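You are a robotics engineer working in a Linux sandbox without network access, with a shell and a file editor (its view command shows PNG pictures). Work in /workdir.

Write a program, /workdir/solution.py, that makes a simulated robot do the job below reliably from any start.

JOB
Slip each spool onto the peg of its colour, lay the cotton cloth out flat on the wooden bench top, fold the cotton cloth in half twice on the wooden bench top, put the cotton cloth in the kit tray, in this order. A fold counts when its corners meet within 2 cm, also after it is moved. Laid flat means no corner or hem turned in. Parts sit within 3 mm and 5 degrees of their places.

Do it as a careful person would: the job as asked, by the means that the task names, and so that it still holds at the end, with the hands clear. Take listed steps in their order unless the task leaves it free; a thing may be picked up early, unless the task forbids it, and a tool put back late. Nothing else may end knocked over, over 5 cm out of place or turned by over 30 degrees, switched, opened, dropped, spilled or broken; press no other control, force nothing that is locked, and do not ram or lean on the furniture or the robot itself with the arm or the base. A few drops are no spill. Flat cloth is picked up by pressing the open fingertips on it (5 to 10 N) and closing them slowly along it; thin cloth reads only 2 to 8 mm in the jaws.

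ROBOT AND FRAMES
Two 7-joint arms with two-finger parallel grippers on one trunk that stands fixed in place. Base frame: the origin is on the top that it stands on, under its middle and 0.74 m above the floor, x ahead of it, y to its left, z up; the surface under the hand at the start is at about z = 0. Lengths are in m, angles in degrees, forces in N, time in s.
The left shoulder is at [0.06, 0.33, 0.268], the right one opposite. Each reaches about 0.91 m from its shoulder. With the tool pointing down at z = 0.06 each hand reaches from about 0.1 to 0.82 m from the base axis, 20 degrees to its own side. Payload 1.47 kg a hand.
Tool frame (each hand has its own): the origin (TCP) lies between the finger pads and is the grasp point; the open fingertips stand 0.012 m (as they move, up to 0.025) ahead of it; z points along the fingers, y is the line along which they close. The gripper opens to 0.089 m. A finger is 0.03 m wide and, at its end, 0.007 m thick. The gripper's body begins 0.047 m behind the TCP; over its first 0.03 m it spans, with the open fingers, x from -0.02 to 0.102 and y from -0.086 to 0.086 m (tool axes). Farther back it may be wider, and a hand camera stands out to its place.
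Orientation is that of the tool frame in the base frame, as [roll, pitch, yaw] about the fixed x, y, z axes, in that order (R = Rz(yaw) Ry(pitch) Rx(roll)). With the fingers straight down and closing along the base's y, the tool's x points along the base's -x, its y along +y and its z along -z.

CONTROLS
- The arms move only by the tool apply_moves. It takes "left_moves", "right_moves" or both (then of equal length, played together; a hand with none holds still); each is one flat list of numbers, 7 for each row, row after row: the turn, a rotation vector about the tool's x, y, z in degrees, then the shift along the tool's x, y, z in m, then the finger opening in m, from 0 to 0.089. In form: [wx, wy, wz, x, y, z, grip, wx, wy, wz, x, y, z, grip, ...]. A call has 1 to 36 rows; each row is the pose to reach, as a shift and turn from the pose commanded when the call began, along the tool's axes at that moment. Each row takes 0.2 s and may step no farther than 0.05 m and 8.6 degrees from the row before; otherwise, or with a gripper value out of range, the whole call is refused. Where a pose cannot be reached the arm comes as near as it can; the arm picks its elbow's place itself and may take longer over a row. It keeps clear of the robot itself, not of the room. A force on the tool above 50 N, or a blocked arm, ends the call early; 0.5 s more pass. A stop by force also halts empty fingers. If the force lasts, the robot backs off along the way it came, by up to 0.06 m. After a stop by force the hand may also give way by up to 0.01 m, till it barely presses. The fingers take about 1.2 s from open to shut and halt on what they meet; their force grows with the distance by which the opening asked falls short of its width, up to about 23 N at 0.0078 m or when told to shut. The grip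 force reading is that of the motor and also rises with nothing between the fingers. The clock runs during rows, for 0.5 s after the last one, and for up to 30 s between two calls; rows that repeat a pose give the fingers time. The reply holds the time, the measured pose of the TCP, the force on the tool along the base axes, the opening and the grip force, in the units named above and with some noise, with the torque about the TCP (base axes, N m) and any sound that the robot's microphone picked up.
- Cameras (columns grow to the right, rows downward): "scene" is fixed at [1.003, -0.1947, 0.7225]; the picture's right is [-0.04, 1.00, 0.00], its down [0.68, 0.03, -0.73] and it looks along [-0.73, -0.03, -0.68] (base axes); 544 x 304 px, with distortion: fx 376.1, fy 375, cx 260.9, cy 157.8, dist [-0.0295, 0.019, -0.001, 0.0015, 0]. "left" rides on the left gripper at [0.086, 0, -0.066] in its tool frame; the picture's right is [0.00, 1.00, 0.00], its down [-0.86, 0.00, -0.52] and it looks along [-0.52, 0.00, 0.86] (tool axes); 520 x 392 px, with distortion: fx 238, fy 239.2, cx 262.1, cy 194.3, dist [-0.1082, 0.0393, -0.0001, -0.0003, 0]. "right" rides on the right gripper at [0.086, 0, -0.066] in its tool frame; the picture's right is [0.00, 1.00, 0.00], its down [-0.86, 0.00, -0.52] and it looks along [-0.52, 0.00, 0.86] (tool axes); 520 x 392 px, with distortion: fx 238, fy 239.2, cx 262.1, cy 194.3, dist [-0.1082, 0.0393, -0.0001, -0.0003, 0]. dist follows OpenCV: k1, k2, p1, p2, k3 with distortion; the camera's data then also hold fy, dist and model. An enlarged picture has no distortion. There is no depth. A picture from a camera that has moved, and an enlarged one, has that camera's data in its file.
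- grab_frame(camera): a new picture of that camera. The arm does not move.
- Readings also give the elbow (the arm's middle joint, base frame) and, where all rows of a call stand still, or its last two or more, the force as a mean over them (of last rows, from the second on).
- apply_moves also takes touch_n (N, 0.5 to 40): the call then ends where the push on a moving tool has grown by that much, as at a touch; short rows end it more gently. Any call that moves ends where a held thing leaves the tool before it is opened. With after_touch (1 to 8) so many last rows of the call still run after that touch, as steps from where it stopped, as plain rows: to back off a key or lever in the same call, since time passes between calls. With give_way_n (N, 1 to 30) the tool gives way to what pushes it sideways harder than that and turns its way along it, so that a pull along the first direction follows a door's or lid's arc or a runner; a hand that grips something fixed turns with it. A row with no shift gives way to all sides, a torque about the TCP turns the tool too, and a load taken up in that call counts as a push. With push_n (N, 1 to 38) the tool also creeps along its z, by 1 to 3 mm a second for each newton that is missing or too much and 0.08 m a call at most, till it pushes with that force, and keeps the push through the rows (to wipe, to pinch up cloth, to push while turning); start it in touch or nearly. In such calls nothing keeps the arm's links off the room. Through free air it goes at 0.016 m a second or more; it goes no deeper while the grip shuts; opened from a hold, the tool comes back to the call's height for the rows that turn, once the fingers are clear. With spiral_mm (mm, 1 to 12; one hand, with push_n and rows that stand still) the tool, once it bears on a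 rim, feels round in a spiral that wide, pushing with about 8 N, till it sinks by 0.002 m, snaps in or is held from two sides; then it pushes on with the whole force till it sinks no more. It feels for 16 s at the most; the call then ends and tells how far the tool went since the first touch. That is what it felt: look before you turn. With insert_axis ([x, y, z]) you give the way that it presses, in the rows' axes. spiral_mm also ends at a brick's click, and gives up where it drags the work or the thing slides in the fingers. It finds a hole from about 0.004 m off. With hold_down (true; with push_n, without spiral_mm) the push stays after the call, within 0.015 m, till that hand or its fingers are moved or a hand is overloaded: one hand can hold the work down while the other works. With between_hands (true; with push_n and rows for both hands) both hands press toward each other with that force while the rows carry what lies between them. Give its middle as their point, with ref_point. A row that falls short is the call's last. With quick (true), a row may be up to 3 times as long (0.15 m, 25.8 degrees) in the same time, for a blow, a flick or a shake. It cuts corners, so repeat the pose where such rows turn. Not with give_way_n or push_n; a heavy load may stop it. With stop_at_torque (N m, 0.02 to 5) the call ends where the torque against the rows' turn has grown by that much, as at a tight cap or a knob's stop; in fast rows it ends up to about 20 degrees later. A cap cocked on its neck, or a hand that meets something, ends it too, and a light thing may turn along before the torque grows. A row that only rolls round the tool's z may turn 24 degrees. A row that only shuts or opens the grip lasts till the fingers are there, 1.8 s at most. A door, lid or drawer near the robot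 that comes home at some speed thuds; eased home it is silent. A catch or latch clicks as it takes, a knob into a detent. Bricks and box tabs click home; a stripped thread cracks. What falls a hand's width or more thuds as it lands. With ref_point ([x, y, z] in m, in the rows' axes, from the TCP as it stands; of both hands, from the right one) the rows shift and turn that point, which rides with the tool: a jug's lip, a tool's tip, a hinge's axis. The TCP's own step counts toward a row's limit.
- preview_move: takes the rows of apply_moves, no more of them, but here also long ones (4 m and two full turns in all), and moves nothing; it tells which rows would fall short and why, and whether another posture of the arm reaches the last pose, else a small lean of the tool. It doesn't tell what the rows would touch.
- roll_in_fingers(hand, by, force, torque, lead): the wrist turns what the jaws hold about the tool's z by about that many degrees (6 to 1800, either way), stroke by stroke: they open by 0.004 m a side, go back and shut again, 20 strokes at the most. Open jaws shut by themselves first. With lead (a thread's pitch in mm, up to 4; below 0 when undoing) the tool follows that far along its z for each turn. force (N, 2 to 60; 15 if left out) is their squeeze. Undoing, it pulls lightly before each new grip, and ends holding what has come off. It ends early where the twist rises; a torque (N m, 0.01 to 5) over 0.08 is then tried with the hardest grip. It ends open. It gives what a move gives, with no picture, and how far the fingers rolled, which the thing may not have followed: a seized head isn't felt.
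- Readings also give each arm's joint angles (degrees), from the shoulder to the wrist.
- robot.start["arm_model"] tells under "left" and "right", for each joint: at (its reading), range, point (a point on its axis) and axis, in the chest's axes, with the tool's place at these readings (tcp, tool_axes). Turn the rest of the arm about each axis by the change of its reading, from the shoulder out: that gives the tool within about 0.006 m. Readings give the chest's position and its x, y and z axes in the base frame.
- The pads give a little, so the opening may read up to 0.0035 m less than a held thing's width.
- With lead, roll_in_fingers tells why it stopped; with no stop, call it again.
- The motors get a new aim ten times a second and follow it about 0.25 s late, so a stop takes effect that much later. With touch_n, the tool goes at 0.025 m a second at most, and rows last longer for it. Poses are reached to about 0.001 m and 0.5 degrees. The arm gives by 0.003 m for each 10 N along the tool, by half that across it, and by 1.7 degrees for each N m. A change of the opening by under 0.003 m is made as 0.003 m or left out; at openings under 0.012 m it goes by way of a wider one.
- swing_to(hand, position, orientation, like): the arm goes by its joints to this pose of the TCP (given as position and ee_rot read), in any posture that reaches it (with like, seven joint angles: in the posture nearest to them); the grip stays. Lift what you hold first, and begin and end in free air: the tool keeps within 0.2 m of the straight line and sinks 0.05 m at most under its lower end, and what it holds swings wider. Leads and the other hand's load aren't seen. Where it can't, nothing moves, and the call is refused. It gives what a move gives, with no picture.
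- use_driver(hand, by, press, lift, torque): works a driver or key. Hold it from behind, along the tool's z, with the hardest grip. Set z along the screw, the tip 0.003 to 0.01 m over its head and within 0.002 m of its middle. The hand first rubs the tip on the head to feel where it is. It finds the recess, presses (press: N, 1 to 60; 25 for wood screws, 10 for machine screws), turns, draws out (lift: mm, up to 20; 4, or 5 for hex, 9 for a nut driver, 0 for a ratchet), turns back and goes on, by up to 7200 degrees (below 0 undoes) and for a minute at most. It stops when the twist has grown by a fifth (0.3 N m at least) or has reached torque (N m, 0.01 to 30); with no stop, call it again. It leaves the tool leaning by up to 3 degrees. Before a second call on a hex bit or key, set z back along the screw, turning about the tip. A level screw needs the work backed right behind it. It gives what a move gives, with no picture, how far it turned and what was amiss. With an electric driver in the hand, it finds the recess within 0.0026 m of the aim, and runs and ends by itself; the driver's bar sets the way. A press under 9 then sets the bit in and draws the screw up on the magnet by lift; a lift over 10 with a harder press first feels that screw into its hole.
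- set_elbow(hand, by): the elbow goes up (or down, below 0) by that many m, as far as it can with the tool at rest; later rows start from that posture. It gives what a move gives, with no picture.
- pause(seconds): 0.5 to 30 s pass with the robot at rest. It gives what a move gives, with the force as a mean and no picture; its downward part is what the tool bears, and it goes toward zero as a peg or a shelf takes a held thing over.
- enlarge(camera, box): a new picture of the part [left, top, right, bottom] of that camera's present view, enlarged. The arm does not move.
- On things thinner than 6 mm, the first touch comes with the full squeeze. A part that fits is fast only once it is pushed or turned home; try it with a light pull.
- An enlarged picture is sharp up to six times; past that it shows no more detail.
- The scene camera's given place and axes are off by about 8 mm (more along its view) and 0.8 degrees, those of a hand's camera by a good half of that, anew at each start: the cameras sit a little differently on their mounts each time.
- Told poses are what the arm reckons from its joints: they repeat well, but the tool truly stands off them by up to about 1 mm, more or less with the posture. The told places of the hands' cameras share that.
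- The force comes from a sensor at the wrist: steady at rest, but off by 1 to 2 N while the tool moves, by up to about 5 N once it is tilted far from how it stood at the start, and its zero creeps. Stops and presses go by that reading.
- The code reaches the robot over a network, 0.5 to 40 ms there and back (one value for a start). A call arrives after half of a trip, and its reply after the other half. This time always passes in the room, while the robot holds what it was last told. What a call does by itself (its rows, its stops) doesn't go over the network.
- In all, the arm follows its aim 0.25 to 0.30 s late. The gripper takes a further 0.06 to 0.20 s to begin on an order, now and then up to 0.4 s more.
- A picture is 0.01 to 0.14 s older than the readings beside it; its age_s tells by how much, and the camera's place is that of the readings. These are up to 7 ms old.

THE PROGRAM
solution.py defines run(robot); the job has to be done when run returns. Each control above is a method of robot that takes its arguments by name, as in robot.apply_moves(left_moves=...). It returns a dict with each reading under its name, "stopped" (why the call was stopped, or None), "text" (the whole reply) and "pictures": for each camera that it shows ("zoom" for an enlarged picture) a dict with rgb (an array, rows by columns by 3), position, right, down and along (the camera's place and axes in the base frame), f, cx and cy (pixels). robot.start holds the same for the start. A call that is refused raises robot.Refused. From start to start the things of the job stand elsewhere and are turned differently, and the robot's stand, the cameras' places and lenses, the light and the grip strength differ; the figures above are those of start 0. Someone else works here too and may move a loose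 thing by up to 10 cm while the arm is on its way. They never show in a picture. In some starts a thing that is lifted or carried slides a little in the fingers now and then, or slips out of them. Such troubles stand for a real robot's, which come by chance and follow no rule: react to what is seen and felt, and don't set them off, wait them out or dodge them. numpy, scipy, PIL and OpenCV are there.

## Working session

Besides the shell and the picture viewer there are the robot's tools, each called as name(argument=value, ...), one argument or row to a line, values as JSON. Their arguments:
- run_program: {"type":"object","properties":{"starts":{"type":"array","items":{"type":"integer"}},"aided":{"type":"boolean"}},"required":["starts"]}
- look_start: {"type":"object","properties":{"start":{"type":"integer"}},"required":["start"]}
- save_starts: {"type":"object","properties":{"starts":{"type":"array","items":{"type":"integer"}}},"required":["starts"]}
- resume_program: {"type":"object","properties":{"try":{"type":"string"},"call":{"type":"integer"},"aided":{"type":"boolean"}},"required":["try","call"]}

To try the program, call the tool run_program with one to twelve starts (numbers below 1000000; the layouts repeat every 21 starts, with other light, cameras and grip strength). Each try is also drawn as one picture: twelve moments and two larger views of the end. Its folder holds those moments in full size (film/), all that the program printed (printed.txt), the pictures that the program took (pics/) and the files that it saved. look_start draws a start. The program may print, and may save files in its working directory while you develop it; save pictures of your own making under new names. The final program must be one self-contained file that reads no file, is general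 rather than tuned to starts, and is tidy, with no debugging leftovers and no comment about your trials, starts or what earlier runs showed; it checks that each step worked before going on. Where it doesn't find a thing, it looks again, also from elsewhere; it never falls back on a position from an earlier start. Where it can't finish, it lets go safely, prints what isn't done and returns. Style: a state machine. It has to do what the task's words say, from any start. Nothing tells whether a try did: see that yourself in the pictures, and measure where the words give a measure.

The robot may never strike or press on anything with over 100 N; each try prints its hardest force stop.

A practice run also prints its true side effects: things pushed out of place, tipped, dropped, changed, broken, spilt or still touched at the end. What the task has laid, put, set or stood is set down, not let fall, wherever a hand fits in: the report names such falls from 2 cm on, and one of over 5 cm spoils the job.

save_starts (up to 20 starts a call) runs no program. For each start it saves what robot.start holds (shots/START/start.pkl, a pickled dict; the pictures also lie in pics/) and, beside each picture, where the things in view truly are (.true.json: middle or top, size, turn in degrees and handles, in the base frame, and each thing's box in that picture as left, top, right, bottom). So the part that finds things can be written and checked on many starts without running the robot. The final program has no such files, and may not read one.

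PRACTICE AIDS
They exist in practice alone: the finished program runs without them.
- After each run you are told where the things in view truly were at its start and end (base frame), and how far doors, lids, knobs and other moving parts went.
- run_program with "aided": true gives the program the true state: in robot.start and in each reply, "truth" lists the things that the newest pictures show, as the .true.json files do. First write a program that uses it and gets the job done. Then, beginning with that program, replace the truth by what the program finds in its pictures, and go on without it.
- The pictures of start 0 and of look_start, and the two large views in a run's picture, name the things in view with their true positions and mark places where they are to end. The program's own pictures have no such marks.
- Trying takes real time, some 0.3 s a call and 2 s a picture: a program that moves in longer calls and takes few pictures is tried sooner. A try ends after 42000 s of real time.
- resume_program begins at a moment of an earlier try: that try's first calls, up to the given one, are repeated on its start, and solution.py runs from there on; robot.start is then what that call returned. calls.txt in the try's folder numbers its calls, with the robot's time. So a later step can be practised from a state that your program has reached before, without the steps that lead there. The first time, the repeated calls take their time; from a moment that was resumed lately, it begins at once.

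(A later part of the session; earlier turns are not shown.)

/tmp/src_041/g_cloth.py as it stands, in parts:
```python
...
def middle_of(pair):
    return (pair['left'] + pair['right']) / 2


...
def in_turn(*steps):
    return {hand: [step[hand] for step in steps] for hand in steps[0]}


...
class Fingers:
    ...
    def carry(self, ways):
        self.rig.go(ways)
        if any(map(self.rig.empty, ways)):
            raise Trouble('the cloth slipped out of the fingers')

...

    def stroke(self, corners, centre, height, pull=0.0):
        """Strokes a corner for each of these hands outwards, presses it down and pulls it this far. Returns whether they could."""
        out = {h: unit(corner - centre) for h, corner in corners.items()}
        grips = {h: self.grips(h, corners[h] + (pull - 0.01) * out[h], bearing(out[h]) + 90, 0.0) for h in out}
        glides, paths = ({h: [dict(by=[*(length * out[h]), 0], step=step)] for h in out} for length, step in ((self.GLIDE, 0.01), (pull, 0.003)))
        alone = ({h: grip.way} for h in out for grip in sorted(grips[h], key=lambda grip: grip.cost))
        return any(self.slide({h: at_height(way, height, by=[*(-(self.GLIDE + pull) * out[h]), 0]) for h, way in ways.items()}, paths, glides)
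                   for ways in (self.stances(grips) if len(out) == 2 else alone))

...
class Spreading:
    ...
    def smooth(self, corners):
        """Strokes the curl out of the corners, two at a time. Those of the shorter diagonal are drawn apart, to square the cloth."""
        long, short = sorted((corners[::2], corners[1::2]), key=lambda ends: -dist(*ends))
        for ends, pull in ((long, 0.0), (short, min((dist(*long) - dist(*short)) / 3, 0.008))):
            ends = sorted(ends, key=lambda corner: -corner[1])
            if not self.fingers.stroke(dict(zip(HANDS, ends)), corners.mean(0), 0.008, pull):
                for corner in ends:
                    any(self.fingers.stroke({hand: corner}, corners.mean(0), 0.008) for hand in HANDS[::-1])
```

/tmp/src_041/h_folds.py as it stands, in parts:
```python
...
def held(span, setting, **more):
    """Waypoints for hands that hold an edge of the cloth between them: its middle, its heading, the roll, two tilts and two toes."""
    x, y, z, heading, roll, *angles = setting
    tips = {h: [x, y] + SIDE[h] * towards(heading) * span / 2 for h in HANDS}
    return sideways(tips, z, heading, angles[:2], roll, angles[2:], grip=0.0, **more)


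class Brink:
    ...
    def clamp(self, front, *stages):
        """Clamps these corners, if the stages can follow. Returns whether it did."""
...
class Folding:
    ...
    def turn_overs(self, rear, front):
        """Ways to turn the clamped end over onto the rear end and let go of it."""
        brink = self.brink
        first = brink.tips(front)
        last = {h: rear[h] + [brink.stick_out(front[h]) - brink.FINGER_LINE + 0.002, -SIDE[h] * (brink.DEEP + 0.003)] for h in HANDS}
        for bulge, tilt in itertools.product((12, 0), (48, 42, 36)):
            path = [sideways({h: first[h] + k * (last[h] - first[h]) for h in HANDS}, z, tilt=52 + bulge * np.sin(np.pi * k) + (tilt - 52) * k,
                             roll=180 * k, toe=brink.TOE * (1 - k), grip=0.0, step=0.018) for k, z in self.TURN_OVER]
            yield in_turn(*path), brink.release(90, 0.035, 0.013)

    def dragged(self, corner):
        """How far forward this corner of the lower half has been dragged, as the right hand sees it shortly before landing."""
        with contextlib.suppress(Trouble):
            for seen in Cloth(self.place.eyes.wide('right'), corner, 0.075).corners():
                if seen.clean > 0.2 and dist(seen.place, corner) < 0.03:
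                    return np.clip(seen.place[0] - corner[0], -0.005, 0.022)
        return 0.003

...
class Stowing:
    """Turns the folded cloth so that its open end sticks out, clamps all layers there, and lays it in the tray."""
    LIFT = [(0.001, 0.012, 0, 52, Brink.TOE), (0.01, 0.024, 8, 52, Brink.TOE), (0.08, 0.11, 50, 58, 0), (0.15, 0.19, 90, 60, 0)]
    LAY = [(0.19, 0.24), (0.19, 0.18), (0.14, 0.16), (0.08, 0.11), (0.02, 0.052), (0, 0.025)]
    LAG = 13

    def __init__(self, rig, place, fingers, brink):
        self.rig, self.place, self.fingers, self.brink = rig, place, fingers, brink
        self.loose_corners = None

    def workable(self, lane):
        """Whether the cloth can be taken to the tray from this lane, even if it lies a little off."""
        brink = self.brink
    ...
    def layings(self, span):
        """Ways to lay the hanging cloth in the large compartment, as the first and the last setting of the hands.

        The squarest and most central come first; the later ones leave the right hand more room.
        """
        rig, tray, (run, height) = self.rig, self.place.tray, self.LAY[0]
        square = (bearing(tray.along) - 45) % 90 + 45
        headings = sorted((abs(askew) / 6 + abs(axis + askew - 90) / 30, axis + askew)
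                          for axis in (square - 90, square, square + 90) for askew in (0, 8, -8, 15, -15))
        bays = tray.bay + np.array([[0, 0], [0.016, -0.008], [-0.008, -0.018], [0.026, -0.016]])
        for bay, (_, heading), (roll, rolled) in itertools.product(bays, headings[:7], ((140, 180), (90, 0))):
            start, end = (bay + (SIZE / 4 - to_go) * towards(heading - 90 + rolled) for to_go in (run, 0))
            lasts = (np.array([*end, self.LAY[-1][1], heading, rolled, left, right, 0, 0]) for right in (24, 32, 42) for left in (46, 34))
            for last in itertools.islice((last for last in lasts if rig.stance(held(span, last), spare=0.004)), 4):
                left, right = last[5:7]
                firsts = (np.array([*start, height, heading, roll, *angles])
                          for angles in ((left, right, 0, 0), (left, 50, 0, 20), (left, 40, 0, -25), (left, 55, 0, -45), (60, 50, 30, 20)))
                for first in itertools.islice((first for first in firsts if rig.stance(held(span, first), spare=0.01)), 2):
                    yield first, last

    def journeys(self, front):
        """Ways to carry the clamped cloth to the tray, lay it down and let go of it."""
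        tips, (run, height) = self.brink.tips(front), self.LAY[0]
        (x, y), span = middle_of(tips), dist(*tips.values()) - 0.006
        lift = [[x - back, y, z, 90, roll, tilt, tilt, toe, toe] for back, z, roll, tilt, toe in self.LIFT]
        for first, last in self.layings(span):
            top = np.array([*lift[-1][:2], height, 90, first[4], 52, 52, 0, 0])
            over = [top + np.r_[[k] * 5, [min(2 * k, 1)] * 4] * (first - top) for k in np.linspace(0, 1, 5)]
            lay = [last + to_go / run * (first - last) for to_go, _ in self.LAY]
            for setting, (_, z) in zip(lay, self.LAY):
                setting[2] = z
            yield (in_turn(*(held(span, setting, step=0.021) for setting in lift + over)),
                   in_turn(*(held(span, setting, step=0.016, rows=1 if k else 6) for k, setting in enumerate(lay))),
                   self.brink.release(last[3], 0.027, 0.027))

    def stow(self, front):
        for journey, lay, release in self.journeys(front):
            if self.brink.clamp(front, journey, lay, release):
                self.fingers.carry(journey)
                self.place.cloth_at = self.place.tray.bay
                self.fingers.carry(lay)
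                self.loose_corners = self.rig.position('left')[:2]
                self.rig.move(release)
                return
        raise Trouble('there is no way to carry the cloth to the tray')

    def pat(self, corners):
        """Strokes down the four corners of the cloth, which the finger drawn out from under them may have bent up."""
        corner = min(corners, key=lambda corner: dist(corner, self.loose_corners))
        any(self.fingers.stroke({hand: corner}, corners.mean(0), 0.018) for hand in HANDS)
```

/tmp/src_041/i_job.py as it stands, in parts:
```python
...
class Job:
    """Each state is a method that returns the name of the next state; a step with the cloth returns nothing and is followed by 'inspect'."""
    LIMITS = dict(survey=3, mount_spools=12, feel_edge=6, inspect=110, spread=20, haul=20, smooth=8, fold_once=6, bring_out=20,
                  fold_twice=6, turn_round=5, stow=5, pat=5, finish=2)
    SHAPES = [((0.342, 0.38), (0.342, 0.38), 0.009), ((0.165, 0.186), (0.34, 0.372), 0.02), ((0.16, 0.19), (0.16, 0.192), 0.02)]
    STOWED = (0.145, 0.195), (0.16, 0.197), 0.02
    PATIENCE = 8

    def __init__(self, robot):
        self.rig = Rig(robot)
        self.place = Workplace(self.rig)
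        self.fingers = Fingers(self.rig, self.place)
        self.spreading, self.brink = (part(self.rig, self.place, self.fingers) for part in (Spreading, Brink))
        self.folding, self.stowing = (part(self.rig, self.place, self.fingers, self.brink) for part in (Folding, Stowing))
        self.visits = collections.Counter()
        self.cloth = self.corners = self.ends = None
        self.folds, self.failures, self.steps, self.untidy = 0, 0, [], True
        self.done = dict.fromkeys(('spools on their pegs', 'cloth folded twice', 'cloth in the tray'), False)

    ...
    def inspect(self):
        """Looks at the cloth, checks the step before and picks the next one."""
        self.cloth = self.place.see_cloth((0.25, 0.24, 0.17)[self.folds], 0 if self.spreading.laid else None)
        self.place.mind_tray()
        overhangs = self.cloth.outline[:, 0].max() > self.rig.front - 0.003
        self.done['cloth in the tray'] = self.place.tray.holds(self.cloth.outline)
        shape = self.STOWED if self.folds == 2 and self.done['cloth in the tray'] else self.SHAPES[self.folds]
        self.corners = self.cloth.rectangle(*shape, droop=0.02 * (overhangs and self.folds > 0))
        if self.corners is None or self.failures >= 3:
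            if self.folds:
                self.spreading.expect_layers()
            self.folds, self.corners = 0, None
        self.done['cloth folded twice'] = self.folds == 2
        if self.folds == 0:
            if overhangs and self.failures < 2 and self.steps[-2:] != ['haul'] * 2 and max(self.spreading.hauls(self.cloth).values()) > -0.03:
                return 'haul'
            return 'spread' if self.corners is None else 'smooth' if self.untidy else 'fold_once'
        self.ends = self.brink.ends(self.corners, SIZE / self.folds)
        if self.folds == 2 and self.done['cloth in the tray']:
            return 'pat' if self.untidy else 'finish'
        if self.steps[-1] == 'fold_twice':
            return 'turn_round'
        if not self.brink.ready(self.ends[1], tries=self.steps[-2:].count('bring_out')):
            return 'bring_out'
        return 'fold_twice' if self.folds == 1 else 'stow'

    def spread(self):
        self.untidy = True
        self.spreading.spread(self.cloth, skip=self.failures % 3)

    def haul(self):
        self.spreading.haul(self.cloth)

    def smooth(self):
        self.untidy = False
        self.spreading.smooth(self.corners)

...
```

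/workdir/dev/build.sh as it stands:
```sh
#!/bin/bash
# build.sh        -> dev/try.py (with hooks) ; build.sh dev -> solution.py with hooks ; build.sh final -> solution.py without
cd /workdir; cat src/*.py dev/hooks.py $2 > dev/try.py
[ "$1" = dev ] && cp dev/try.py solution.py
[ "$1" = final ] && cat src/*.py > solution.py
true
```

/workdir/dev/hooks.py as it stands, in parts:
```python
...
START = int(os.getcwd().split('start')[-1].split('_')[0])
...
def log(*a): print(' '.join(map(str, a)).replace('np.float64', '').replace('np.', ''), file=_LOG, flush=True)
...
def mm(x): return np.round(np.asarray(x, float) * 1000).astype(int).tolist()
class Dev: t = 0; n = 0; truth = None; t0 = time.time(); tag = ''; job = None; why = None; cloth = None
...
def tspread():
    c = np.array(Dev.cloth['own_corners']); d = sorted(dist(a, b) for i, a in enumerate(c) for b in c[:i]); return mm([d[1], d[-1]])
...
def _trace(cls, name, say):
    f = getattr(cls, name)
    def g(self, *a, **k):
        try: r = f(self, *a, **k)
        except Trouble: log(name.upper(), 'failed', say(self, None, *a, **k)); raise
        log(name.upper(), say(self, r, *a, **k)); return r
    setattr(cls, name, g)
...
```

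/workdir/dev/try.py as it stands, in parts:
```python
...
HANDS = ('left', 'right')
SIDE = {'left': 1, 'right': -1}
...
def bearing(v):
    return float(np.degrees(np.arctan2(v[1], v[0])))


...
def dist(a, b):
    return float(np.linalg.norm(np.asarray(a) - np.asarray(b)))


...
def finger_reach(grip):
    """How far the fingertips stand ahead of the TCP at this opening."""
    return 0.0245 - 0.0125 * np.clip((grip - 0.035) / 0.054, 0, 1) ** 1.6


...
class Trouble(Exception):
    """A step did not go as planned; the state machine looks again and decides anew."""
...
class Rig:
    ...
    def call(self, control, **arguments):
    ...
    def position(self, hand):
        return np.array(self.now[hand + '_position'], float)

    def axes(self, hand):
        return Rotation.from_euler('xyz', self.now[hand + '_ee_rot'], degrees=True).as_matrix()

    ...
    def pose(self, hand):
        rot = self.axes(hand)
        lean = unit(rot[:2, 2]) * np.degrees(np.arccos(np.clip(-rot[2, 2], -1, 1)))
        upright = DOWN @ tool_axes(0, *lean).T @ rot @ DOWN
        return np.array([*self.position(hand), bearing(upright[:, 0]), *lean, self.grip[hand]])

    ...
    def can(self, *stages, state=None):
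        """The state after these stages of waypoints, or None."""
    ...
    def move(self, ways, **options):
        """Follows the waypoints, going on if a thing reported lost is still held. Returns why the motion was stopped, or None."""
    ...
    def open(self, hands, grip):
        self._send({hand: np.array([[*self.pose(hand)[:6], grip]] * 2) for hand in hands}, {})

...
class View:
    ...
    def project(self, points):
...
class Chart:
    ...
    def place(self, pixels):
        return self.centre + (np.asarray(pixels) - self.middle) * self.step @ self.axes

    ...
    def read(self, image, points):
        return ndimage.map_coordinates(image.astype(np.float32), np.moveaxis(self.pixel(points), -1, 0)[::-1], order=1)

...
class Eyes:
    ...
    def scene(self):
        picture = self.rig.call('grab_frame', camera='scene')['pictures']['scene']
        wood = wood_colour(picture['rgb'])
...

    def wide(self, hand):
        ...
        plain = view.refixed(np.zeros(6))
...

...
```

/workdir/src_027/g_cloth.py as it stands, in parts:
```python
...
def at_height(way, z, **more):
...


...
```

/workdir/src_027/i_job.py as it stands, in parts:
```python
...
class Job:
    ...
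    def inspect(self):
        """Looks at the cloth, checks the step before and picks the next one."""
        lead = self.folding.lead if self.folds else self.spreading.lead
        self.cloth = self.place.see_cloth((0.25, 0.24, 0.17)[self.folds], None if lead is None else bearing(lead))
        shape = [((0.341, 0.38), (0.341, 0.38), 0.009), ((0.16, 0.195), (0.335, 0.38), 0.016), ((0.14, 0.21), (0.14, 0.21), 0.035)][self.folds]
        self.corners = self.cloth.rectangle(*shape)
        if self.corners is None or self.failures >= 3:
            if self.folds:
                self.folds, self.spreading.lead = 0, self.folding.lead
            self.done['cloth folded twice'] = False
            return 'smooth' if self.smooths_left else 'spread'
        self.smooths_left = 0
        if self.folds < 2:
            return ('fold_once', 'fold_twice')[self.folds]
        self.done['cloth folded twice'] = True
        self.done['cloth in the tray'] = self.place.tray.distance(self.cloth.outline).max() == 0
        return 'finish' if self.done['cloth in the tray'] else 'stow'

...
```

View /workdir/dev/v.png

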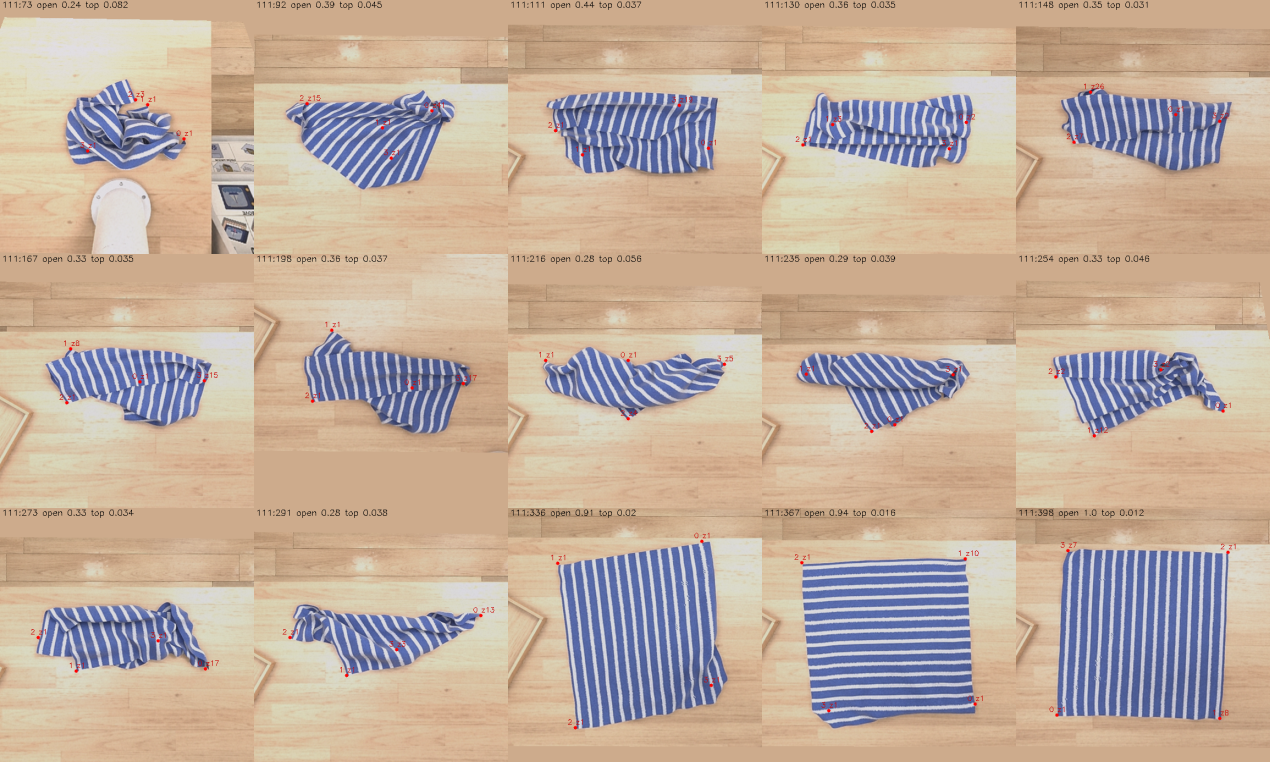

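```bash
cd /workdir; python3 - <<'E'
def sub(path, old, new):
    s = open(path).read(); assert s.count(old) == 1, (path, old[:60], s.count(old)); open(path, 'w').write(s.replace(old, new))
F='src/h_folds.py'; J='src/i_job.py'; G='src/g_cloth.py'
sub(F, "        self.loose_corners = None\n", "")
sub(F, "                self.loose_corners = self.rig.position('left')[:2]\n", "")
s=open(F).read(); s=s[:s.index('\n    def pat(self')]; open(F,'w').write(s)
sub(F, "brink.FINGER_LINE + 0.002, -SIDE[h]", "brink.FINGER_LINE, -SIDE[h]")
sub(F, "np.clip(seen.place[0] - corner[0], -0.005, 0.022)\n        return 0.003", "np.clip(seen.place[0] - corner[0], 0.0, 0.024)\n        return 0.005")
sub(F, "    LAY = [(0.19, 0.24), (0.19, 0.18), (0.14, 0.16), (0.08, 0.11), (0.02, 0.052), (0, 0.025)]\n",
 "    LAY = [(0.19, 0.24, 1), (0.19, 0.18, 1), (0.11, 0.158, 0.8), (0.065, 0.125, 0.6), (0.035, 0.085, 0.38), (0.015, 0.045, 0.12), (0, 0.025, 0)]\n")
sub(F, "rig, tray, (run, height) = self.rig, self.place.tray, self.LAY[0]", "rig, tray, (run, height, _) = self.rig, self.place.tray, self.LAY[0]")
sub(F, "tips, (run, height) = self.brink.tips(front), self.LAY[0]", "tips, (run, height, _) = self.brink.tips(front), self.LAY[0]")
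sub(F, '''            lay = [last + to_go / run * (first - last) for to_go, _ in self.LAY]
            for setting, (_, z) in zip(lay, self.LAY):
                setting[2] = z
''', '''            lay = [np.r_[(last + to_go / run * (first - last))[:2], z, (last + share * (first - last))[3:]] for to_go, z, share in self.LAY]
''')
sub(J, "inspect=110, spread=20, haul=20, smooth=8, fold_once=6, bring_out=20,\n                  fold_twice=6, turn_round=5, stow=5, pat=5, finish=2)",
 "inspect=160, spread=45, haul=40, smooth=12, fold_once=8, bring_out=24,\n                  fold_twice=8, turn_round=6, stow=6, finish=2)")
sub(J, "return 'pat' if self.untidy else 'finish'", "return 'finish'")
sub(J, '''        self.untidy = True

    def pat(self):
        self.untidy = False
        self.stowing.pat(self.corners)
''', '')
s=open(J).read().replace('self.steps, self.untidy = 0, 0, [], True','self.steps, self.smoothed = 0, 0, [], False').replace("'smooth' if self.untidy else 'fold_once'","'fold_once' if self.smoothed else 'smooth'").replace('self.untidy = True','self.smoothed = False').replace('self.untidy = False','self.smoothed = True'); open(J,'w').write(s)
sub(G, "def stroke(self, corners, centre, height, pull=0.0):", "def stroke(self, corners, centre, pull=0.0):")
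sub(G, "at_height(way, height, by=[*(-(self.GLIDE + pull) * out[h]), 0])", "dict(way, by=[*(-(self.GLIDE + pull) * out[h]), 0])")
sub(G, "corners.mean(0), 0.008, pull)", "corners.mean(0), pull)")
sub(G, "corners.mean(0), 0.008) for hand", "corners.mean(0)) for hand")
sub('dev/hooks.py', "corners, centre, height, pull=0.0", "corners, centre, pull=0.0")
E
grep -n "smoothed" src/i_job.py; tail -c 300 src/h_folds.py
cat > dev/e42.py <<'E'

MAX_REAL = 3000
N1 = list(Stowing.LAY)
N2 = [(0.19, 0.24, 1), (0.19, 0.197, 1), (0.165, 0.177, 0.95), (0.10, 0.155, 0.78), (0.06, 0.122, 0.58), (0.03, 0.082, 0.36), (0.012, 0.045, 0.12), (0, 0.025, 0)]
BACK = [(0, 0.025, 0), (0.015, 0.075, 0.25), (0.05, 0.15, 0.6), (0.09, 0.205, 0.8), (0.19, 0.24, 1)]
def _snap(self, tag, zoom=False):
    self.place.eyes.wide('left'); c = Dev.cloth
    if c: log('LAYT', tag, 'call', Dev.n, 'corners', mm(c['corners']), 'centre', mm(c['centre']), 'tips', mm(middle_of({h: self.rig.position(h) + finger_reach(0) * self.rig.axes(h)[:, 2] for h in HANDS})), 'spread', tspread())
    if zoom and type(self.rig.robot).__name__ != 'Fake':
        v = self.place.eyes.scene(); u = v.project([*self.place.tray.bay, 0.08]); u = np.clip(u, [72, 42], [544 - 72, 304 - 42])
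        p = self.rig.call('enlarge', camera='scene', box=[int(u[0] - 70), int(u[1] - 40), int(u[0] + 70), int(u[1] + 40)])['pictures']['zoom']
        cv2.imwrite(f'z{Dev.n:03d}_{tag}.png', p['rgb'][..., ::-1])
def _stow(self, front):
    tips = self.brink.tips(front); span = dist(*tips.values()) - 0.006
    for (first, last), (journey, lay, release) in zip(self.layings(span), self.journeys(front)):
        def path(table, step): return in_turn(*(held(span, np.r_[(last + g / 0.19 * (first - last))[:2], z, (last + s * (first - last))[3:]], step=step, rows=1 if k else 6) for k, (g, z, s) in enumerate(table)))
        if self.brink.clamp(front, journey, lay, release):
            log('LAYING', 'bay', mm(self.place.tray.bay), 'first', first.round(3).tolist(), 'last', last.round(3).tolist())
            self.fingers.carry(journey); self.place.cloth_at = self.place.tray.bay
            names = ['N1', 'N2', 'N1'] if START % 2 else ['N2', 'N1', 'N2']
            for k, name in enumerate(names):
                way = path(globals()[name], 0.016)
                if not self.rig.can(way): log('LAYT infeasible', name); name, way = 'N1', lay
                _snap(self, f'{k}{name}hang', k == 0)
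                if k == 1:
                    for a, b in ((0, 2), (2, 3), (3, 4), (4, 5), (5, 9)):
                        self.fingers.carry({h: way[h][a:b] for h in HANDS}); _snap(self, f'{k}{name}part{b}', b < 9)
                else:
                    self.fingers.carry(way)
                _snap(self, f'{k}{name}down', True)
                back = path(BACK, 0.022)
                if k == 2 or not self.rig.can(back, lay): break
                self.fingers.carry(back)
            self.rig.move(release)
            return
    raise Trouble('there is no way to carry the cloth to the tray')
Stowing.stow = _stow
_trace(Stowing, 'stow', lambda s, r, *a: (mm(s.place.tray.bay), round(bearing(s.place.tray.along)), s.rig.pose('left')[3:6].round().tolist()))
E
dev/build.sh x dev/e42.py; dev/dryall.sh; for i in $(seq 0 20); do echo $i $(grep -h -E '^(LAYING|LAYT inf)' /tmp/start$i/log.txt | cut -c8-170); done
```

```text
21:        self.folds, self.failures, self.steps, self.smoothed = 0, 0, [], False
61:            return 'spread' if self.corners is None else 'fold_once' if self.smoothed else 'smooth'
72:        self.smoothed = False
79:        self.smoothed = True
journey, lay, release):
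                self.fingers.carry(journey)
                self.place.cloth_at = self.place.tray.bay
                self.fingers.carry(lay)
                self.rig.move(release)
                return
        raise Trouble('there is no way to carry the cloth to the tray')
0 VMME.Sd.S.h.m.1.b.2.r.b.T.F sim 386.9 cpu 20 The job is done.
1 VMME.S.h.m.1.b.2.r.b.T.F sim 347.6 cpu 18 The job is done.
2 VMME.S.h.m.1.b.2.r.b.T.F sim 342.6 cpu 18 The job is done.
3 VMME.Sd.S.h.m.1.b.2.r.b.T.F sim 366.1 cpu 22 The job is done.
4 VMME.S.h.m.1.b.2.r.b.T.F sim 347.6 cpu 18 The job is done.
5 VMME.Sd.S.h.m.1.b.2.r.b.T.F sim 380.3 cpu 21 The job is done.
6 VMME.Sd.S.h.m.1.b.2.r.b.T.F sim 379.3 cpu 22 The job is done.
7 VMME.S.h.m.1.b.2.r.b.T.F sim 357.5 cpu 19 The job is done.
8 VMME.S.h.m.1.b.2.r.b.T.F sim 335.2 cpu 18 The job is done.
9 VMME.S.h.m.1.b.2.r.b.T.F sim 349.1 cpu 21 The job is done.
10 VMME.S.h.m.1.b.2.r.b.T.F sim 350.7 cpu 19 The job is done.
11 VMME.Sd.S.h.m.1.b.2.r.b.T.F sim 376.2 cpu 20 The job is done.
12 VMME.S.h.m.1.b.2.r.b.T.F sim 351.5 cpu 20 The job is done.
13 VMME.S.h.m.1.b.2.r.b.T.F sim 347.7 cpu 20 The job is done.
14 VMME.S.h.m.1.b.2.r.b.T.F sim 342.4 cpu 19 The job is done.
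15 VMME.S.h.m.1.b.2.r.b.T.F sim 358.5 cpu 22 The job is done.
16 VMME.S.h.m.1.b.2.r.b.T.F sim 341.6 cpu 19 The job is done.
17 VMME.S.h.m.1.b.2.r.b.T.F sim 369.9 cpu 18 The job is done.
18 VMME.S.h.m.1.b.2.r.b.T.F sim 343.3 cpu 20 The job is done.
19 VMME.S.h.m.1.b.2.r.b.T.F sim 347.1 cpu 18 The job is done.
20 VMME.S.h.m.1.b.2.r.b.T.F sim 341.6 cpu 19 The job is done.
0 bay [445, 57] first [0.543, 0.032, 0.24, 75.879, 140.0, 46.0, 24.0, 0.0, 0.0] last [0.359, 0.078, 0.025, 75.879, 180.0, 46.0, 24.0, 0.0, 0.0]
1 bay [360, 368] first [0.461, 0.361, 0.24, 85.923, 140.0, 46.0, 24.0, 0.0, 0.0] last [0.271, 0.375, 0.025, 85.923, 180.0, 46.0, 24.0, 0.0, 0.0]
2 bay [461, 350] first [0.562, 0.341, 0.24, 84.89, 140.0, 46.0, 50.0, 0.0, 20.0] last [0.373, 0.358, 0.025, 84.89, 180.0, 46.0, 24.0, 0.0, 0.0]
3 bay [320, 333] first [0.418, 0.307, 0.24, 75.051, 140.0, 46.0, 24.0, 0.0, 0.0] last [0.234, 0.356, 0.025, 75.051, 180.0, 46.0, 24.0, 0.0, 0.0]
4 bay [386, 350] first [0.485, 0.329, 0.24, 78.024, 140.0, 46.0, 24.0, 0.0, 0.0] last [0.299, 0.368, 0.025, 78.024, 180.0, 46.0, 24.0, 0.0, 0.0]
5 bay [379, 331] first [0.48, 0.343, 0.24, 97.105, 140.0, 34.0, 24.0, 0.0, 0.0] last [0.291, 0.32, 0.025, 97.105, 180.0, 34.0, 24.0, 0.0, 0.0]
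6 bay [352, 318] first [0.44, 0.267, 0.24, 59.931, 140.0, 34.0, 24.0, 0.0, 0.0] last [0.275, 0.362, 0.025, 59.931, 180.0, 34.0, 24.0, 0.0, 0.0]
7 bay [379, 199] first [0.454, 0.131, 0.24, 48.029, 140.0, 46.0, 24.0, 0.0, 0.0] last [0.313, 0.258, 0.025, 48.029, 180.0, 46.0, 24.0, 0.0, 0.0]
8 bay [356, 313] first [0.45, 0.275, 0.24, 68.059, 140.0, 34.0, 24.0, 0.0, 0.0] last [0.274, 0.346, 0.025, 68.059, 180.0, 34.0, 24.0, 0.0, 0.0]
9 bay [394, 373] first [0.487, 0.413, 0.24, 112.961, 140.0, 34.0, 40.0, 0.0, -25.0] last [0.312, 0.338, 0.025, 112.961, 180.0, 34.0, 24.0, 0.0, 0.0]
10 bay [392, 291] first [0.486, 0.255, 0.24, 69.153, 140.0, 46.0, 24.0, 0.0, 0.0] last [0.309, 0.322, 0.025, 69.153, 180.0, 46.0, 24.0, 0.0, 0.0]
11 bay [428, 327] first [0.524, 0.294, 0.24, 71.084, 140.0, 34.0, 24.0, 0.0, 0.0] last [0.344, 0.356, 0.025, 71.084, 180.0, 34.0, 24.0, 0.0, 0.0]
12 bay [384, 286] first [0.483, 0.265, 0.24, 77.807, 140.0, 46.0, 24.0, 0.0, 0.0] last [0.297, 0.305, 0.025, 77.807, 180.0, 46.0, 24.0, 0.0, 0.0]
13 bay [367, 327] first [0.448, 0.265, 0.24, 52.834, 140.0, 34.0, 24.0, 0.0, 0.0] last [0.296, 0.38, 0.025, 52.834, 180.0, 34.0, 24.0, 0.0, 0.0]
14 bay [402, 343] first [0.501, 0.364, 0.24, 101.931, 140.0, 46.0, 40.0, 0.0, -25.0] last [0.315, 0.324, 0.025, 101.931, 180.0, 46.0, 24.0, 0.0, 0.0]
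15 bay [338, 261] first [0.239, 0.236, 0.24, 103.941, 90.0, 60.0, 50.0, 30.0, 20.0] last [0.424, 0.282, 0.025, 103.941, 0.0, 34.0, 42.0, 0.0, 0.0]
16 bay [447, 333] first [0.542, 0.3, 0.24, 70.815, 140.0, 46.0, 24.0, 0.0, 0.0] last [0.363, 0.362, 0.025, 70.815, 180.0, 46.0, 24.0, 0.0, 0.0]
17 bay [320, 279] first [0.422, 0.282, 0.24, 91.904, 140.0, 46.0, 24.0, 0.0, 0.0] last [0.232, 0.276, 0.025, 91.904, 180.0, 46.0, 24.0, 0.0, 0.0]
18 bay [422, 315] first [0.524, 0.317, 0.24, 90.928, 140.0, 46.0, 24.0, 0.0, 0.0] last [0.334, 0.314, 0.025, 90.928, 180.0, 46.0, 24.0, 0.0, 0.0]
19 bay [381, 296] first [0.478, 0.269, 0.24, 74.071, 140.0, 46.0, 24.0, 0.0, 0.0] last [0.295, 0.321, 0.025, 74.071, 180.0, 46.0, 24.0, 0.0, 0.0]
20 bay [458, 300] first [0.557, 0.282, 0.24, 80.0, 140.0, 34.0, 24.0, 0.0, 0.0] last [0.37, 0.315, 0.025, 80.0, 180.0, 34.0, 24.0, 0.0, 0.0]
```

```bash
cd /workdir; dev/build.sh dev dev/e42.py; rm -rf /tmp/src_042; cp -r src /tmp/src_042
```

```text
(no output)
```

run_program(
  starts=[129,109,114,116,118,119,120,121,122,123,145,293],
  aided=true,
)

```text
start 129: the program ran to its end; ended at 989 s after 534 calls; force stops 0; side effects: none; picture: runs/042_start129/film.png
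truly, at the start (base frame, m): twine spool middle [0.243, 0.301, 0.027], turned 67.0 degrees; twine spool middle [0.339, 0.271, 0.027], turned 67.0 degrees; twine spool middle [0.303, 0.417, 0.027], turned 67.0 degrees; twine spool middle [0.385, 0.354, 0.027], turned 67.0 degrees; cotton cloth middle [0.315, -0.363, 0.024], its own corners [[0.258, -0.474, 0.001], [0.327, -0.406, 0.024], [0.368, -0.386, 0.001], [0.221, -0.314, 0.001]], 21% lying open; wooden bench top top [0.218, 0.18, 0.0], turned 90.0 degrees; kit tray top [0.32, 0.333, 0.006], turned -113.0 degrees; kit tray middle [0.349, 0.321, 0.025], turned -113.0 degrees
truly, at the end (base frame, m): twine spool middle [0.504, 0.349, 0.027], turned 79.0 degrees; twine spool middle [0.479, 0.294, 0.027], turned 74.0 degrees; twine spool middle [0.456, 0.239, 0.027], turned 32.0 degrees; twine spool middle [0.431, 0.184, 0.027], turned 41.0 degrees; cotton cloth middle [0.292, 0.333, 0.013], its own corners [[0.253, 0.438, 0.01], [0.252, 0.435, 0.007], [0.245, 0.435, 0.008], [0.241, 0.43, 0.008]], 23% lying open; wooden bench top top [0.218, 0.18, 0.0], turned 90.0 degrees; kit tray top [0.322, 0.33, 0.006], turned -114.0 degrees; kit tray middle [0.351, 0.318, 0.025], turned -114.0 degrees

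start 109: the program ran to its end; ended at 800 s after 452 calls; force stops 0; side effects: none; picture: runs/042_start109/film.png
truly, at the start (base frame, m): twine spool middle [0.316, 0.303, 0.027], turned 78.0 degrees; twine spool middle [0.416, 0.292, 0.027], turned 78.0 degrees; twine spool middle [0.354, 0.428, 0.027], turned 78.0 degrees; twine spool middle [0.446, 0.383, 0.027], turned 78.0 degrees; cotton cloth middle [0.266, -0.302, 0.022], its own corners [[0.166, -0.359, 0.002], [0.271, -0.348, 0.001], [0.345, -0.41, 0.001], [0.275, -0.192, 0.001]], 29% lying open; wooden bench top top [0.218, 0.18, 0.0], turned 90.0 degrees; kit tray top [0.386, 0.35, 0.006], turned -102.0 degrees; kit tray middle [0.417, 0.343, 0.025], turned -102.0 degrees
truly, at the end (base frame, m): twine spool middle [0.563, 0.402, 0.027], turned 91.0 degrees; twine spool middle [0.55, 0.342, 0.027], turned 86.0 degrees; twine spool middle [0.537, 0.284, 0.027], turned 54.0 degrees; twine spool middle [0.524, 0.225, 0.027], turned 60.0 degrees; cotton cloth middle [0.364, 0.355, 0.012], its own corners [[0.309, 0.448, 0.014], [0.307, 0.447, 0.013], [0.31, 0.451, 0.007], [0.313, 0.446, 0.015]], 23% lying open; wooden bench top top [0.218, 0.18, 0.0], turned 90.0 degrees; kit tray top [0.388, 0.348, 0.006], turned -102.0 degrees; kit tray middle [0.419, 0.341, 0.025], turned -102.0 degrees

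start 114: the program ran to its end; ended at 936 s after 513 calls; force stops 0; side effects: none; picture: runs/042_start114/film.png
truly, at the start (base frame, m): twine spool middle [0.312, 0.392, 0.027], turned 31.0 degrees; twine spool middle [0.372, 0.311, 0.027], turned 31.0 degrees; twine spool middle [0.428, 0.451, 0.027], turned 31.0 degrees; twine spool middle [0.459, 0.352, 0.027], turned 31.0 degrees; cotton cloth middle [0.264, -0.359, 0.02], its own corners [[0.218, -0.48, 0.011], [0.309, -0.404, 0.001], [0.345, -0.398, 0.018], [0.201, -0.288, 0.001]], 28% lying open; wooden bench top top [0.218, 0.18, 0.0], turned 90.0 degrees; kit tray top [0.394, 0.373, 0.006], turned -149.0 degrees; kit tray middle [0.41, 0.346, 0.025], turned -149.0 degrees
truly, at the end (base frame, m): twine spool middle [0.556, 0.286, 0.027], turned 12.0 degrees; twine spool middle [0.504, 0.255, 0.027], turned 26.0 degrees; twine spool middle [0.453, 0.222, 0.027], turned -2.0 degrees; twine spool middle [0.403, 0.192, 0.027], turned 6.0 degrees; cotton cloth middle [0.373, 0.368, 0.011], its own corners [[0.278, 0.414, 0.016], [0.282, 0.428, 0.007], [0.272, 0.421, 0.007], [0.278, 0.422, 0.008]], 23% lying open; wooden bench top top [0.218, 0.18, 0.0], turned 90.0 degrees; kit tray top [0.395, 0.374, 0.006], turned -148.0 degrees; kit tray middle [0.412, 0.347, 0.025], turned -148.0 degrees

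start 116: the program ran to its end; ended at 1031 s after 527 calls; force stops 0; side effects: none; picture: runs/042_start116/film.png
truly, at the start (base frame, m): twine spool middle [0.465, 0.252, 0.027], turned 161.0 degrees; twine spool middle [0.489, 0.35, 0.027], turned 161.0 degrees; twine spool middle [0.346, 0.304, 0.027], turned 161.0 degrees; twine spool middle [0.402, 0.391, 0.027], turned 161.0 degrees; cotton cloth middle [0.314, -0.249, 0.024], its own corners [[0.254, -0.363, 0.001], [0.33, -0.295, 0.026], [0.389, -0.289, 0.011], [0.25, -0.18, 0.001]], 22% lying open; wooden bench top top [0.218, 0.23, 0.0], turned 90.0 degrees; kit tray top [0.428, 0.327, 0.006], turned -19.0 degrees; kit tray middle [0.438, 0.357, 0.025], turned -19.0 degrees
truly, at the end (base frame, m): twine spool middle [0.398, 0.508, 0.027], turned -165.0 degrees; twine spool middle [0.455, 0.487, 0.027], turned -175.0 degrees; twine spool middle [0.512, 0.468, 0.027], turned -178.0 degrees; twine spool middle [0.568, 0.447, 0.027], turned 163.0 degrees; cotton cloth middle [0.425, -0.024, 0.002], its own corners [[0.644, -0.148, 0.0], [0.554, 0.164, 0.011], [0.211, 0.104, 0.001], [0.328, -0.202, 0.002]], 97% lying open; wooden bench top top [0.218, 0.23, 0.0], turned 90.0 degrees; kit tray top [0.43, 0.328, 0.006], turned -20.0 degrees; kit tray middle [0.44, 0.358, 0.025], turned -20.0 degrees

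start 118: the program ran to its end; ended at 864 s after 491 calls; force stops 0; side effects: none; picture: runs/042_start118/film.png
truly, at the start (base frame, m): twine spool middle [0.283, 0.325, 0.027], turned 45.0 degrees; twine spool middle [0.361, 0.262, 0.027], turned 45.0 degrees; twine spool middle [0.382, 0.41, 0.027], turned 45.0 degrees; twine spool middle [0.435, 0.322, 0.027], turned 45.0 degrees; cotton cloth middle [0.273, -0.382, 0.024], its own corners [[0.189, -0.459, 0.008], [0.281, -0.423, 0.001], [0.37, -0.452, 0.028], [0.225, -0.333, 0.001]], 25% lying open; wooden bench top top [0.218, 0.18, 0.0], turned 90.0 degrees; kit tray top [0.367, 0.326, 0.006], turned -135.0 degrees; kit tray middle [0.389, 0.304, 0.025], turned -135.0 degrees
truly, at the end (base frame, m): twine spool middle [0.542, 0.276, 0.027], turned 40.0 degrees; twine spool middle [0.5, 0.233, 0.027], turned 46.0 degrees; twine spool middle [0.457, 0.191, 0.027], turned 12.0 degrees; twine spool middle [0.415, 0.149, 0.027], turned 18.0 degrees; cotton cloth middle [0.336, 0.339, 0.011], its own corners [[0.332, 0.452, 0.009], [0.338, 0.446, 0.011], [0.334, 0.45, 0.007], [0.331, 0.451, 0.007]], 23% lying open; wooden bench top top [0.218, 0.18, 0.0], turned 90.0 degrees; kit tray top [0.367, 0.325, 0.006], turned -135.0 degrees; kit tray middle [0.389, 0.303, 0.025], turned -135.0 degrees

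start 119: the program ran to its end; ended at 799 s after 463 calls; force stops 0; side effects: kit cloth on the floor; picture: runs/042_start119/film.png
truly, at the start (base frame, m): twine spool middle [0.331, 0.387, 0.027], turned 12.0 degrees; twine spool middle [0.361, 0.292, 0.027], turned 12.0 degrees; twine spool middle [0.46, 0.405, 0.027], turned 12.0 degrees; twine spool middle [0.456, 0.302, 0.027], turned 12.0 degrees; cotton cloth middle [0.286, -0.321, 0.022], its own corners [[0.246, -0.44, 0.001], [0.325, -0.354, 0.001], [0.424, -0.346, 0.023], [0.196, -0.218, 0.001]], 28% lying open; wooden bench top top [0.218, 0.13, 0.0], turned 90.0 degrees; kit tray top [0.401, 0.343, 0.006], turned -168.0 degrees; kit tray middle [0.408, 0.312, 0.025], turned -168.0 degrees
truly, at the end (base frame, m): twine spool middle [0.524, 0.194, 0.027], turned -5.0 degrees; twine spool middle [0.465, 0.182, 0.027], turned 0.0 degrees; twine spool middle [0.407, 0.17, 0.027], turned -20.0 degrees; twine spool middle [0.347, 0.158, 0.027], turned -15.0 degrees; cotton cloth middle [0.605, -0.12, -0.726], its own corners [[0.537, -0.131, -0.737], [0.606, -0.314, -0.725], [0.541, -0.188, -0.736], [0.688, 0.051, -0.739]], 28% lying open; wooden bench top top [0.218, 0.13, 0.0], turned 90.0 degrees; kit tray top [0.404, 0.332, 0.006], turned -168.0 degrees; type leaflet middle [-0.057, -0.835, 0.523], turned 90.0 degrees; kit tray middle [0.41, 0.301, 0.025], turned -168.0 degrees; shadow box leaflet middle [-0.057, -0.835, 0.213], turned 90.0 degrees

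start 120: the program ran to its end; ended at 637 s after 383 calls; force stops 0; side effects: none; picture: runs/042_start120/film.png
truly, at the start (base frame, m): twine spool middle [0.415, 0.229, 0.027], turned -158.0 degrees; twine spool middle [0.369, 0.318, 0.027], turned -158.0 degrees; twine spool middle [0.291, 0.19, 0.027], turned -158.0 degrees; twine spool middle [0.277, 0.292, 0.027], turned -158.0 degrees; cotton cloth middle [0.278, -0.383, 0.021], its own corners [[0.177, -0.444, 0.001], [0.288, -0.44, 0.003], [0.342, -0.483, 0.012], [0.278, -0.264, 0.001]], 23% lying open; wooden bench top top [0.168, 0.13, 0.0], turned 90.0 degrees; kit tray top [0.338, 0.261, 0.006], turned 22.0 degrees; kit tray middle [0.326, 0.29, 0.025], turned 22.0 degrees
truly, at the end (base frame, m): twine spool middle [0.197, 0.374, 0.027], turned -124.0 degrees; twine spool middle [0.251, 0.396, 0.027], turned -137.0 degrees; twine spool middle [0.308, 0.418, 0.027], turned -108.0 degrees; twine spool middle [0.363, 0.441, 0.027], turned -127.0 degrees; cotton cloth middle [0.372, 0.265, 0.01], its own corners [[0.415, 0.362, 0.015], [0.413, 0.36, 0.021], [0.418, 0.362, 0.007], [0.412, 0.363, 0.016]], 23% lying open; wooden bench top top [0.168, 0.13, 0.0], turned 90.0 degrees; kit tray top [0.338, 0.26, 0.006], turned 22.0 degrees; kit tray middle [0.327, 0.289, 0.025], turned 22.0 degrees

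start 121: the program ran to its end; ended at 398 s after 227 calls; force stops 0; side effects: none; picture: runs/042_start121/film.png
truly, at the start (base frame, m): twine spool middle [0.522, 0.371, 0.027], turned -109.0 degrees; twine spool middle [0.424, 0.394, 0.027], turned -109.0 degrees; twine spool middle [0.469, 0.251, 0.027], turned -109.0 degrees; twine spool middle [0.383, 0.308, 0.027], turned -109.0 degrees; cotton cloth middle [0.28, -0.369, 0.024], its own corners [[0.223, -0.485, 0.004], [0.303, -0.405, 0.005], [0.37, -0.405, 0.027], [0.203, -0.293, 0.001]], 26% lying open; wooden bench top top [0.218, 0.18, 0.0], turned 90.0 degrees; kit tray top [0.447, 0.333, 0.006], turned 71.0 degrees; kit tray middle [0.417, 0.344, 0.025], turned 71.0 degrees
truly, at the end (base frame, m): twine spool middle [0.273, 0.295, 0.027], turned -121.0 degrees; twine spool middle [0.292, 0.352, 0.027], turned -107.0 degrees; twine spool middle [0.312, 0.409, 0.027], turned -82.0 degrees; twine spool middle [0.33, 0.466, 0.027], turned -77.0 degrees; cotton cloth middle [0.424, 0.344, 0.01], its own corners [[0.385, 0.444, 0.009], [0.384, 0.447, 0.008], [0.383, 0.446, 0.007], [0.389, 0.44, 0.011]], 23% lying open; wooden bench top top [0.218, 0.18, 0.0], turned 90.0 degrees; kit tray top [0.452, 0.33, 0.006], turned 71.0 degrees; kit tray middle [0.422, 0.34, 0.025], turned 71.0 degrees

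start 122: the program ran to its end; ended at 404 s after 245 calls; force stops 0; side effects: none; picture: runs/042_start122/film.png
truly, at the start (base frame, m): twine spool middle [0.265, 0.216, 0.027], turned 92.0 degrees; twine spool middle [0.364, 0.23, 0.027], turned 92.0 degrees; twine spool middle [0.269, 0.346, 0.027], turned 92.0 degrees; twine spool middle [0.37, 0.326, 0.027], turned 92.0 degrees; cotton cloth middle [0.297, -0.401, 0.023], its own corners [[0.195, -0.486, 0.018], [0.284, -0.458, 0.036], [0.349, -0.481, 0.003], [0.255, -0.304, 0.001]], 23% lying open; wooden bench top top [0.218, 0.13, 0.0], turned 90.0 degrees; kit tray top [0.321, 0.279, 0.006], turned -88.0 degrees; kit tray middle [0.352, 0.28, 0.025], turned -88.0 degrees
truly, at the end (base frame, m): twine spool middle [0.477, 0.376, 0.027], turned 128.0 degrees; twine spool middle [0.48, 0.316, 0.027], turned 108.0 degrees; twine spool middle [0.482, 0.255, 0.027], turned 77.0 degrees; twine spool middle [0.484, 0.197, 0.027], turned 76.0 degrees; cotton cloth middle [0.296, 0.275, 0.015], its own corners [[0.224, 0.36, 0.008], [0.224, 0.358, 0.007], [0.225, 0.359, 0.007], [0.225, 0.357, 0.009]], 23% lying open; wooden bench top top [0.218, 0.13, 0.0], turned 90.0 degrees; kit tray top [0.322, 0.279, 0.006], turned -88.0 degrees; kit tray middle [0.353, 0.28, 0.025], turned -88.0 degrees

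start 123: the program ran to its end; ended at 383 s after 224 calls; force stops 0; side effects: none; picture: runs/042_start123/film.png
truly, at the start (base frame, m): twine spool middle [0.365, 0.255, 0.027], turned 91.0 degrees; twine spool middle [0.465, 0.266, 0.027], turned 91.0 degrees; twine spool middle [0.373, 0.385, 0.027], turned 91.0 degrees; twine spool middle [0.473, 0.361, 0.027], turned 91.0 degrees; cotton cloth middle [0.3, -0.35, 0.021], its own corners [[0.192, -0.432, 0.012], [0.308, -0.413, 0.025], [0.425, -0.452, 0.001], [0.263, -0.254, 0.001]], 30% lying open; wooden bench top top [0.218, 0.18, 0.0], turned 90.0 degrees; kit tray top [0.423, 0.315, 0.006], turned -89.0 degrees; kit tray middle [0.454, 0.316, 0.025], turned -89.0 degrees
truly, at the end (base frame, m): twine spool middle [0.582, 0.407, 0.027], turned 114.0 degrees; twine spool middle [0.583, 0.347, 0.027], turned 102.0 degrees; twine spool middle [0.584, 0.288, 0.027], turned 76.0 degrees; twine spool middle [0.585, 0.227, 0.027], turned 75.0 degrees; cotton cloth middle [0.398, 0.318, 0.01], its own corners [[0.327, 0.403, 0.008], [0.331, 0.405, 0.008], [0.329, 0.405, 0.007], [0.332, 0.404, 0.009]], 24% lying open; wooden bench top top [0.218, 0.18, 0.0], turned 90.0 degrees; kit tray top [0.424, 0.315, 0.006], turned -89.0 degrees; kit tray middle [0.456, 0.315, 0.025], turned -89.0 degrees

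start 145: the program ran to its end; ended at 386 s after 229 calls; force stops 0; side effects: none; picture: runs/042_start145/film.png
truly, at the start (base frame, m): twine spool middle [0.308, 0.254, 0.027], turned 74.0 degrees; twine spool middle [0.407, 0.237, 0.027], turned 74.0 degrees; twine spool middle [0.353, 0.377, 0.027], turned 74.0 degrees; twine spool middle [0.442, 0.326, 0.027], turned 74.0 degrees; cotton cloth middle [0.301, -0.375, 0.021], its own corners [[0.231, -0.491, 0.01], [0.313, -0.42, 0.018], [0.417, -0.435, 0.001], [0.249, -0.281, 0.001]], 29% lying open; wooden bench top top [0.218, 0.13, 0.0], turned 90.0 degrees; kit tray top [0.381, 0.296, 0.006], turned -106.0 degrees; kit tray middle [0.411, 0.288, 0.025], turned -106.0 degrees
truly, at the end (base frame, m): twine spool middle [0.559, 0.335, 0.027], turned 92.0 degrees; twine spool middle [0.543, 0.278, 0.027], turned 83.0 degrees; twine spool middle [0.526, 0.22, 0.027], turned 53.0 degrees; twine spool middle [0.509, 0.163, 0.027], turned 54.0 degrees; cotton cloth middle [0.357, 0.298, 0.011], its own corners [[0.314, 0.401, 0.009], [0.315, 0.401, 0.008], [0.311, 0.402, 0.007], [0.32, 0.397, 0.01]], 23% lying open; wooden bench top top [0.218, 0.13, 0.0], turned 90.0 degrees; kit tray top [0.381, 0.294, 0.006], turned -106.0 degrees; kit tray middle [0.412, 0.285, 0.025], turned -106.0 degrees

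start 293: the program ran to its end; ended at 377 s after 223 calls; force stops 0; side effects: none; picture: runs/042_start293/film.png
truly, at the start (base frame, m): twine spool middle [0.507, 0.232, 0.027], turned 170.0 degrees; twine spool middle [0.514, 0.332, 0.027], turned 170.0 degrees; twine spool middle [0.38, 0.264, 0.027], turned 170.0 degrees; twine spool middle [0.422, 0.358, 0.027], turned 170.0 degrees; cotton cloth middle [0.284, -0.3, 0.026], its own corners [[0.187, -0.368, 0.001], [0.284, -0.344, 0.02], [0.389, -0.386, 0.002], [0.233, -0.181, 0.001]], 28% lying open; kit tray top [0.458, 0.3, 0.006], turned -10.0 degrees; kit tray middle [0.463, 0.331, 0.025], turned -10.0 degrees
truly, at the end (base frame, m): twine spool middle [0.397, 0.476, 0.027], turned -155.0 degrees; twine spool middle [0.457, 0.464, 0.027], turned -173.0 degrees; twine spool middle [0.515, 0.453, 0.027], turned -164.0 degrees; twine spool middle [0.575, 0.442, 0.027], turned 177.0 degrees; cotton cloth middle [0.421, 0.316, 0.016], its own corners [[0.377, 0.409, 0.028], [0.377, 0.408, 0.026], [0.37, 0.412, 0.026], [0.376, 0.41, 0.029]], 21% lying open; wooden bench top top [0.218, 0.18, 0.0], turned 90.0 degrees; kit tray top [0.457, 0.303, 0.006], turned -10.0 degrees; kit tray middle [0.463, 0.334, 0.025], turned -10.0 degrees
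```

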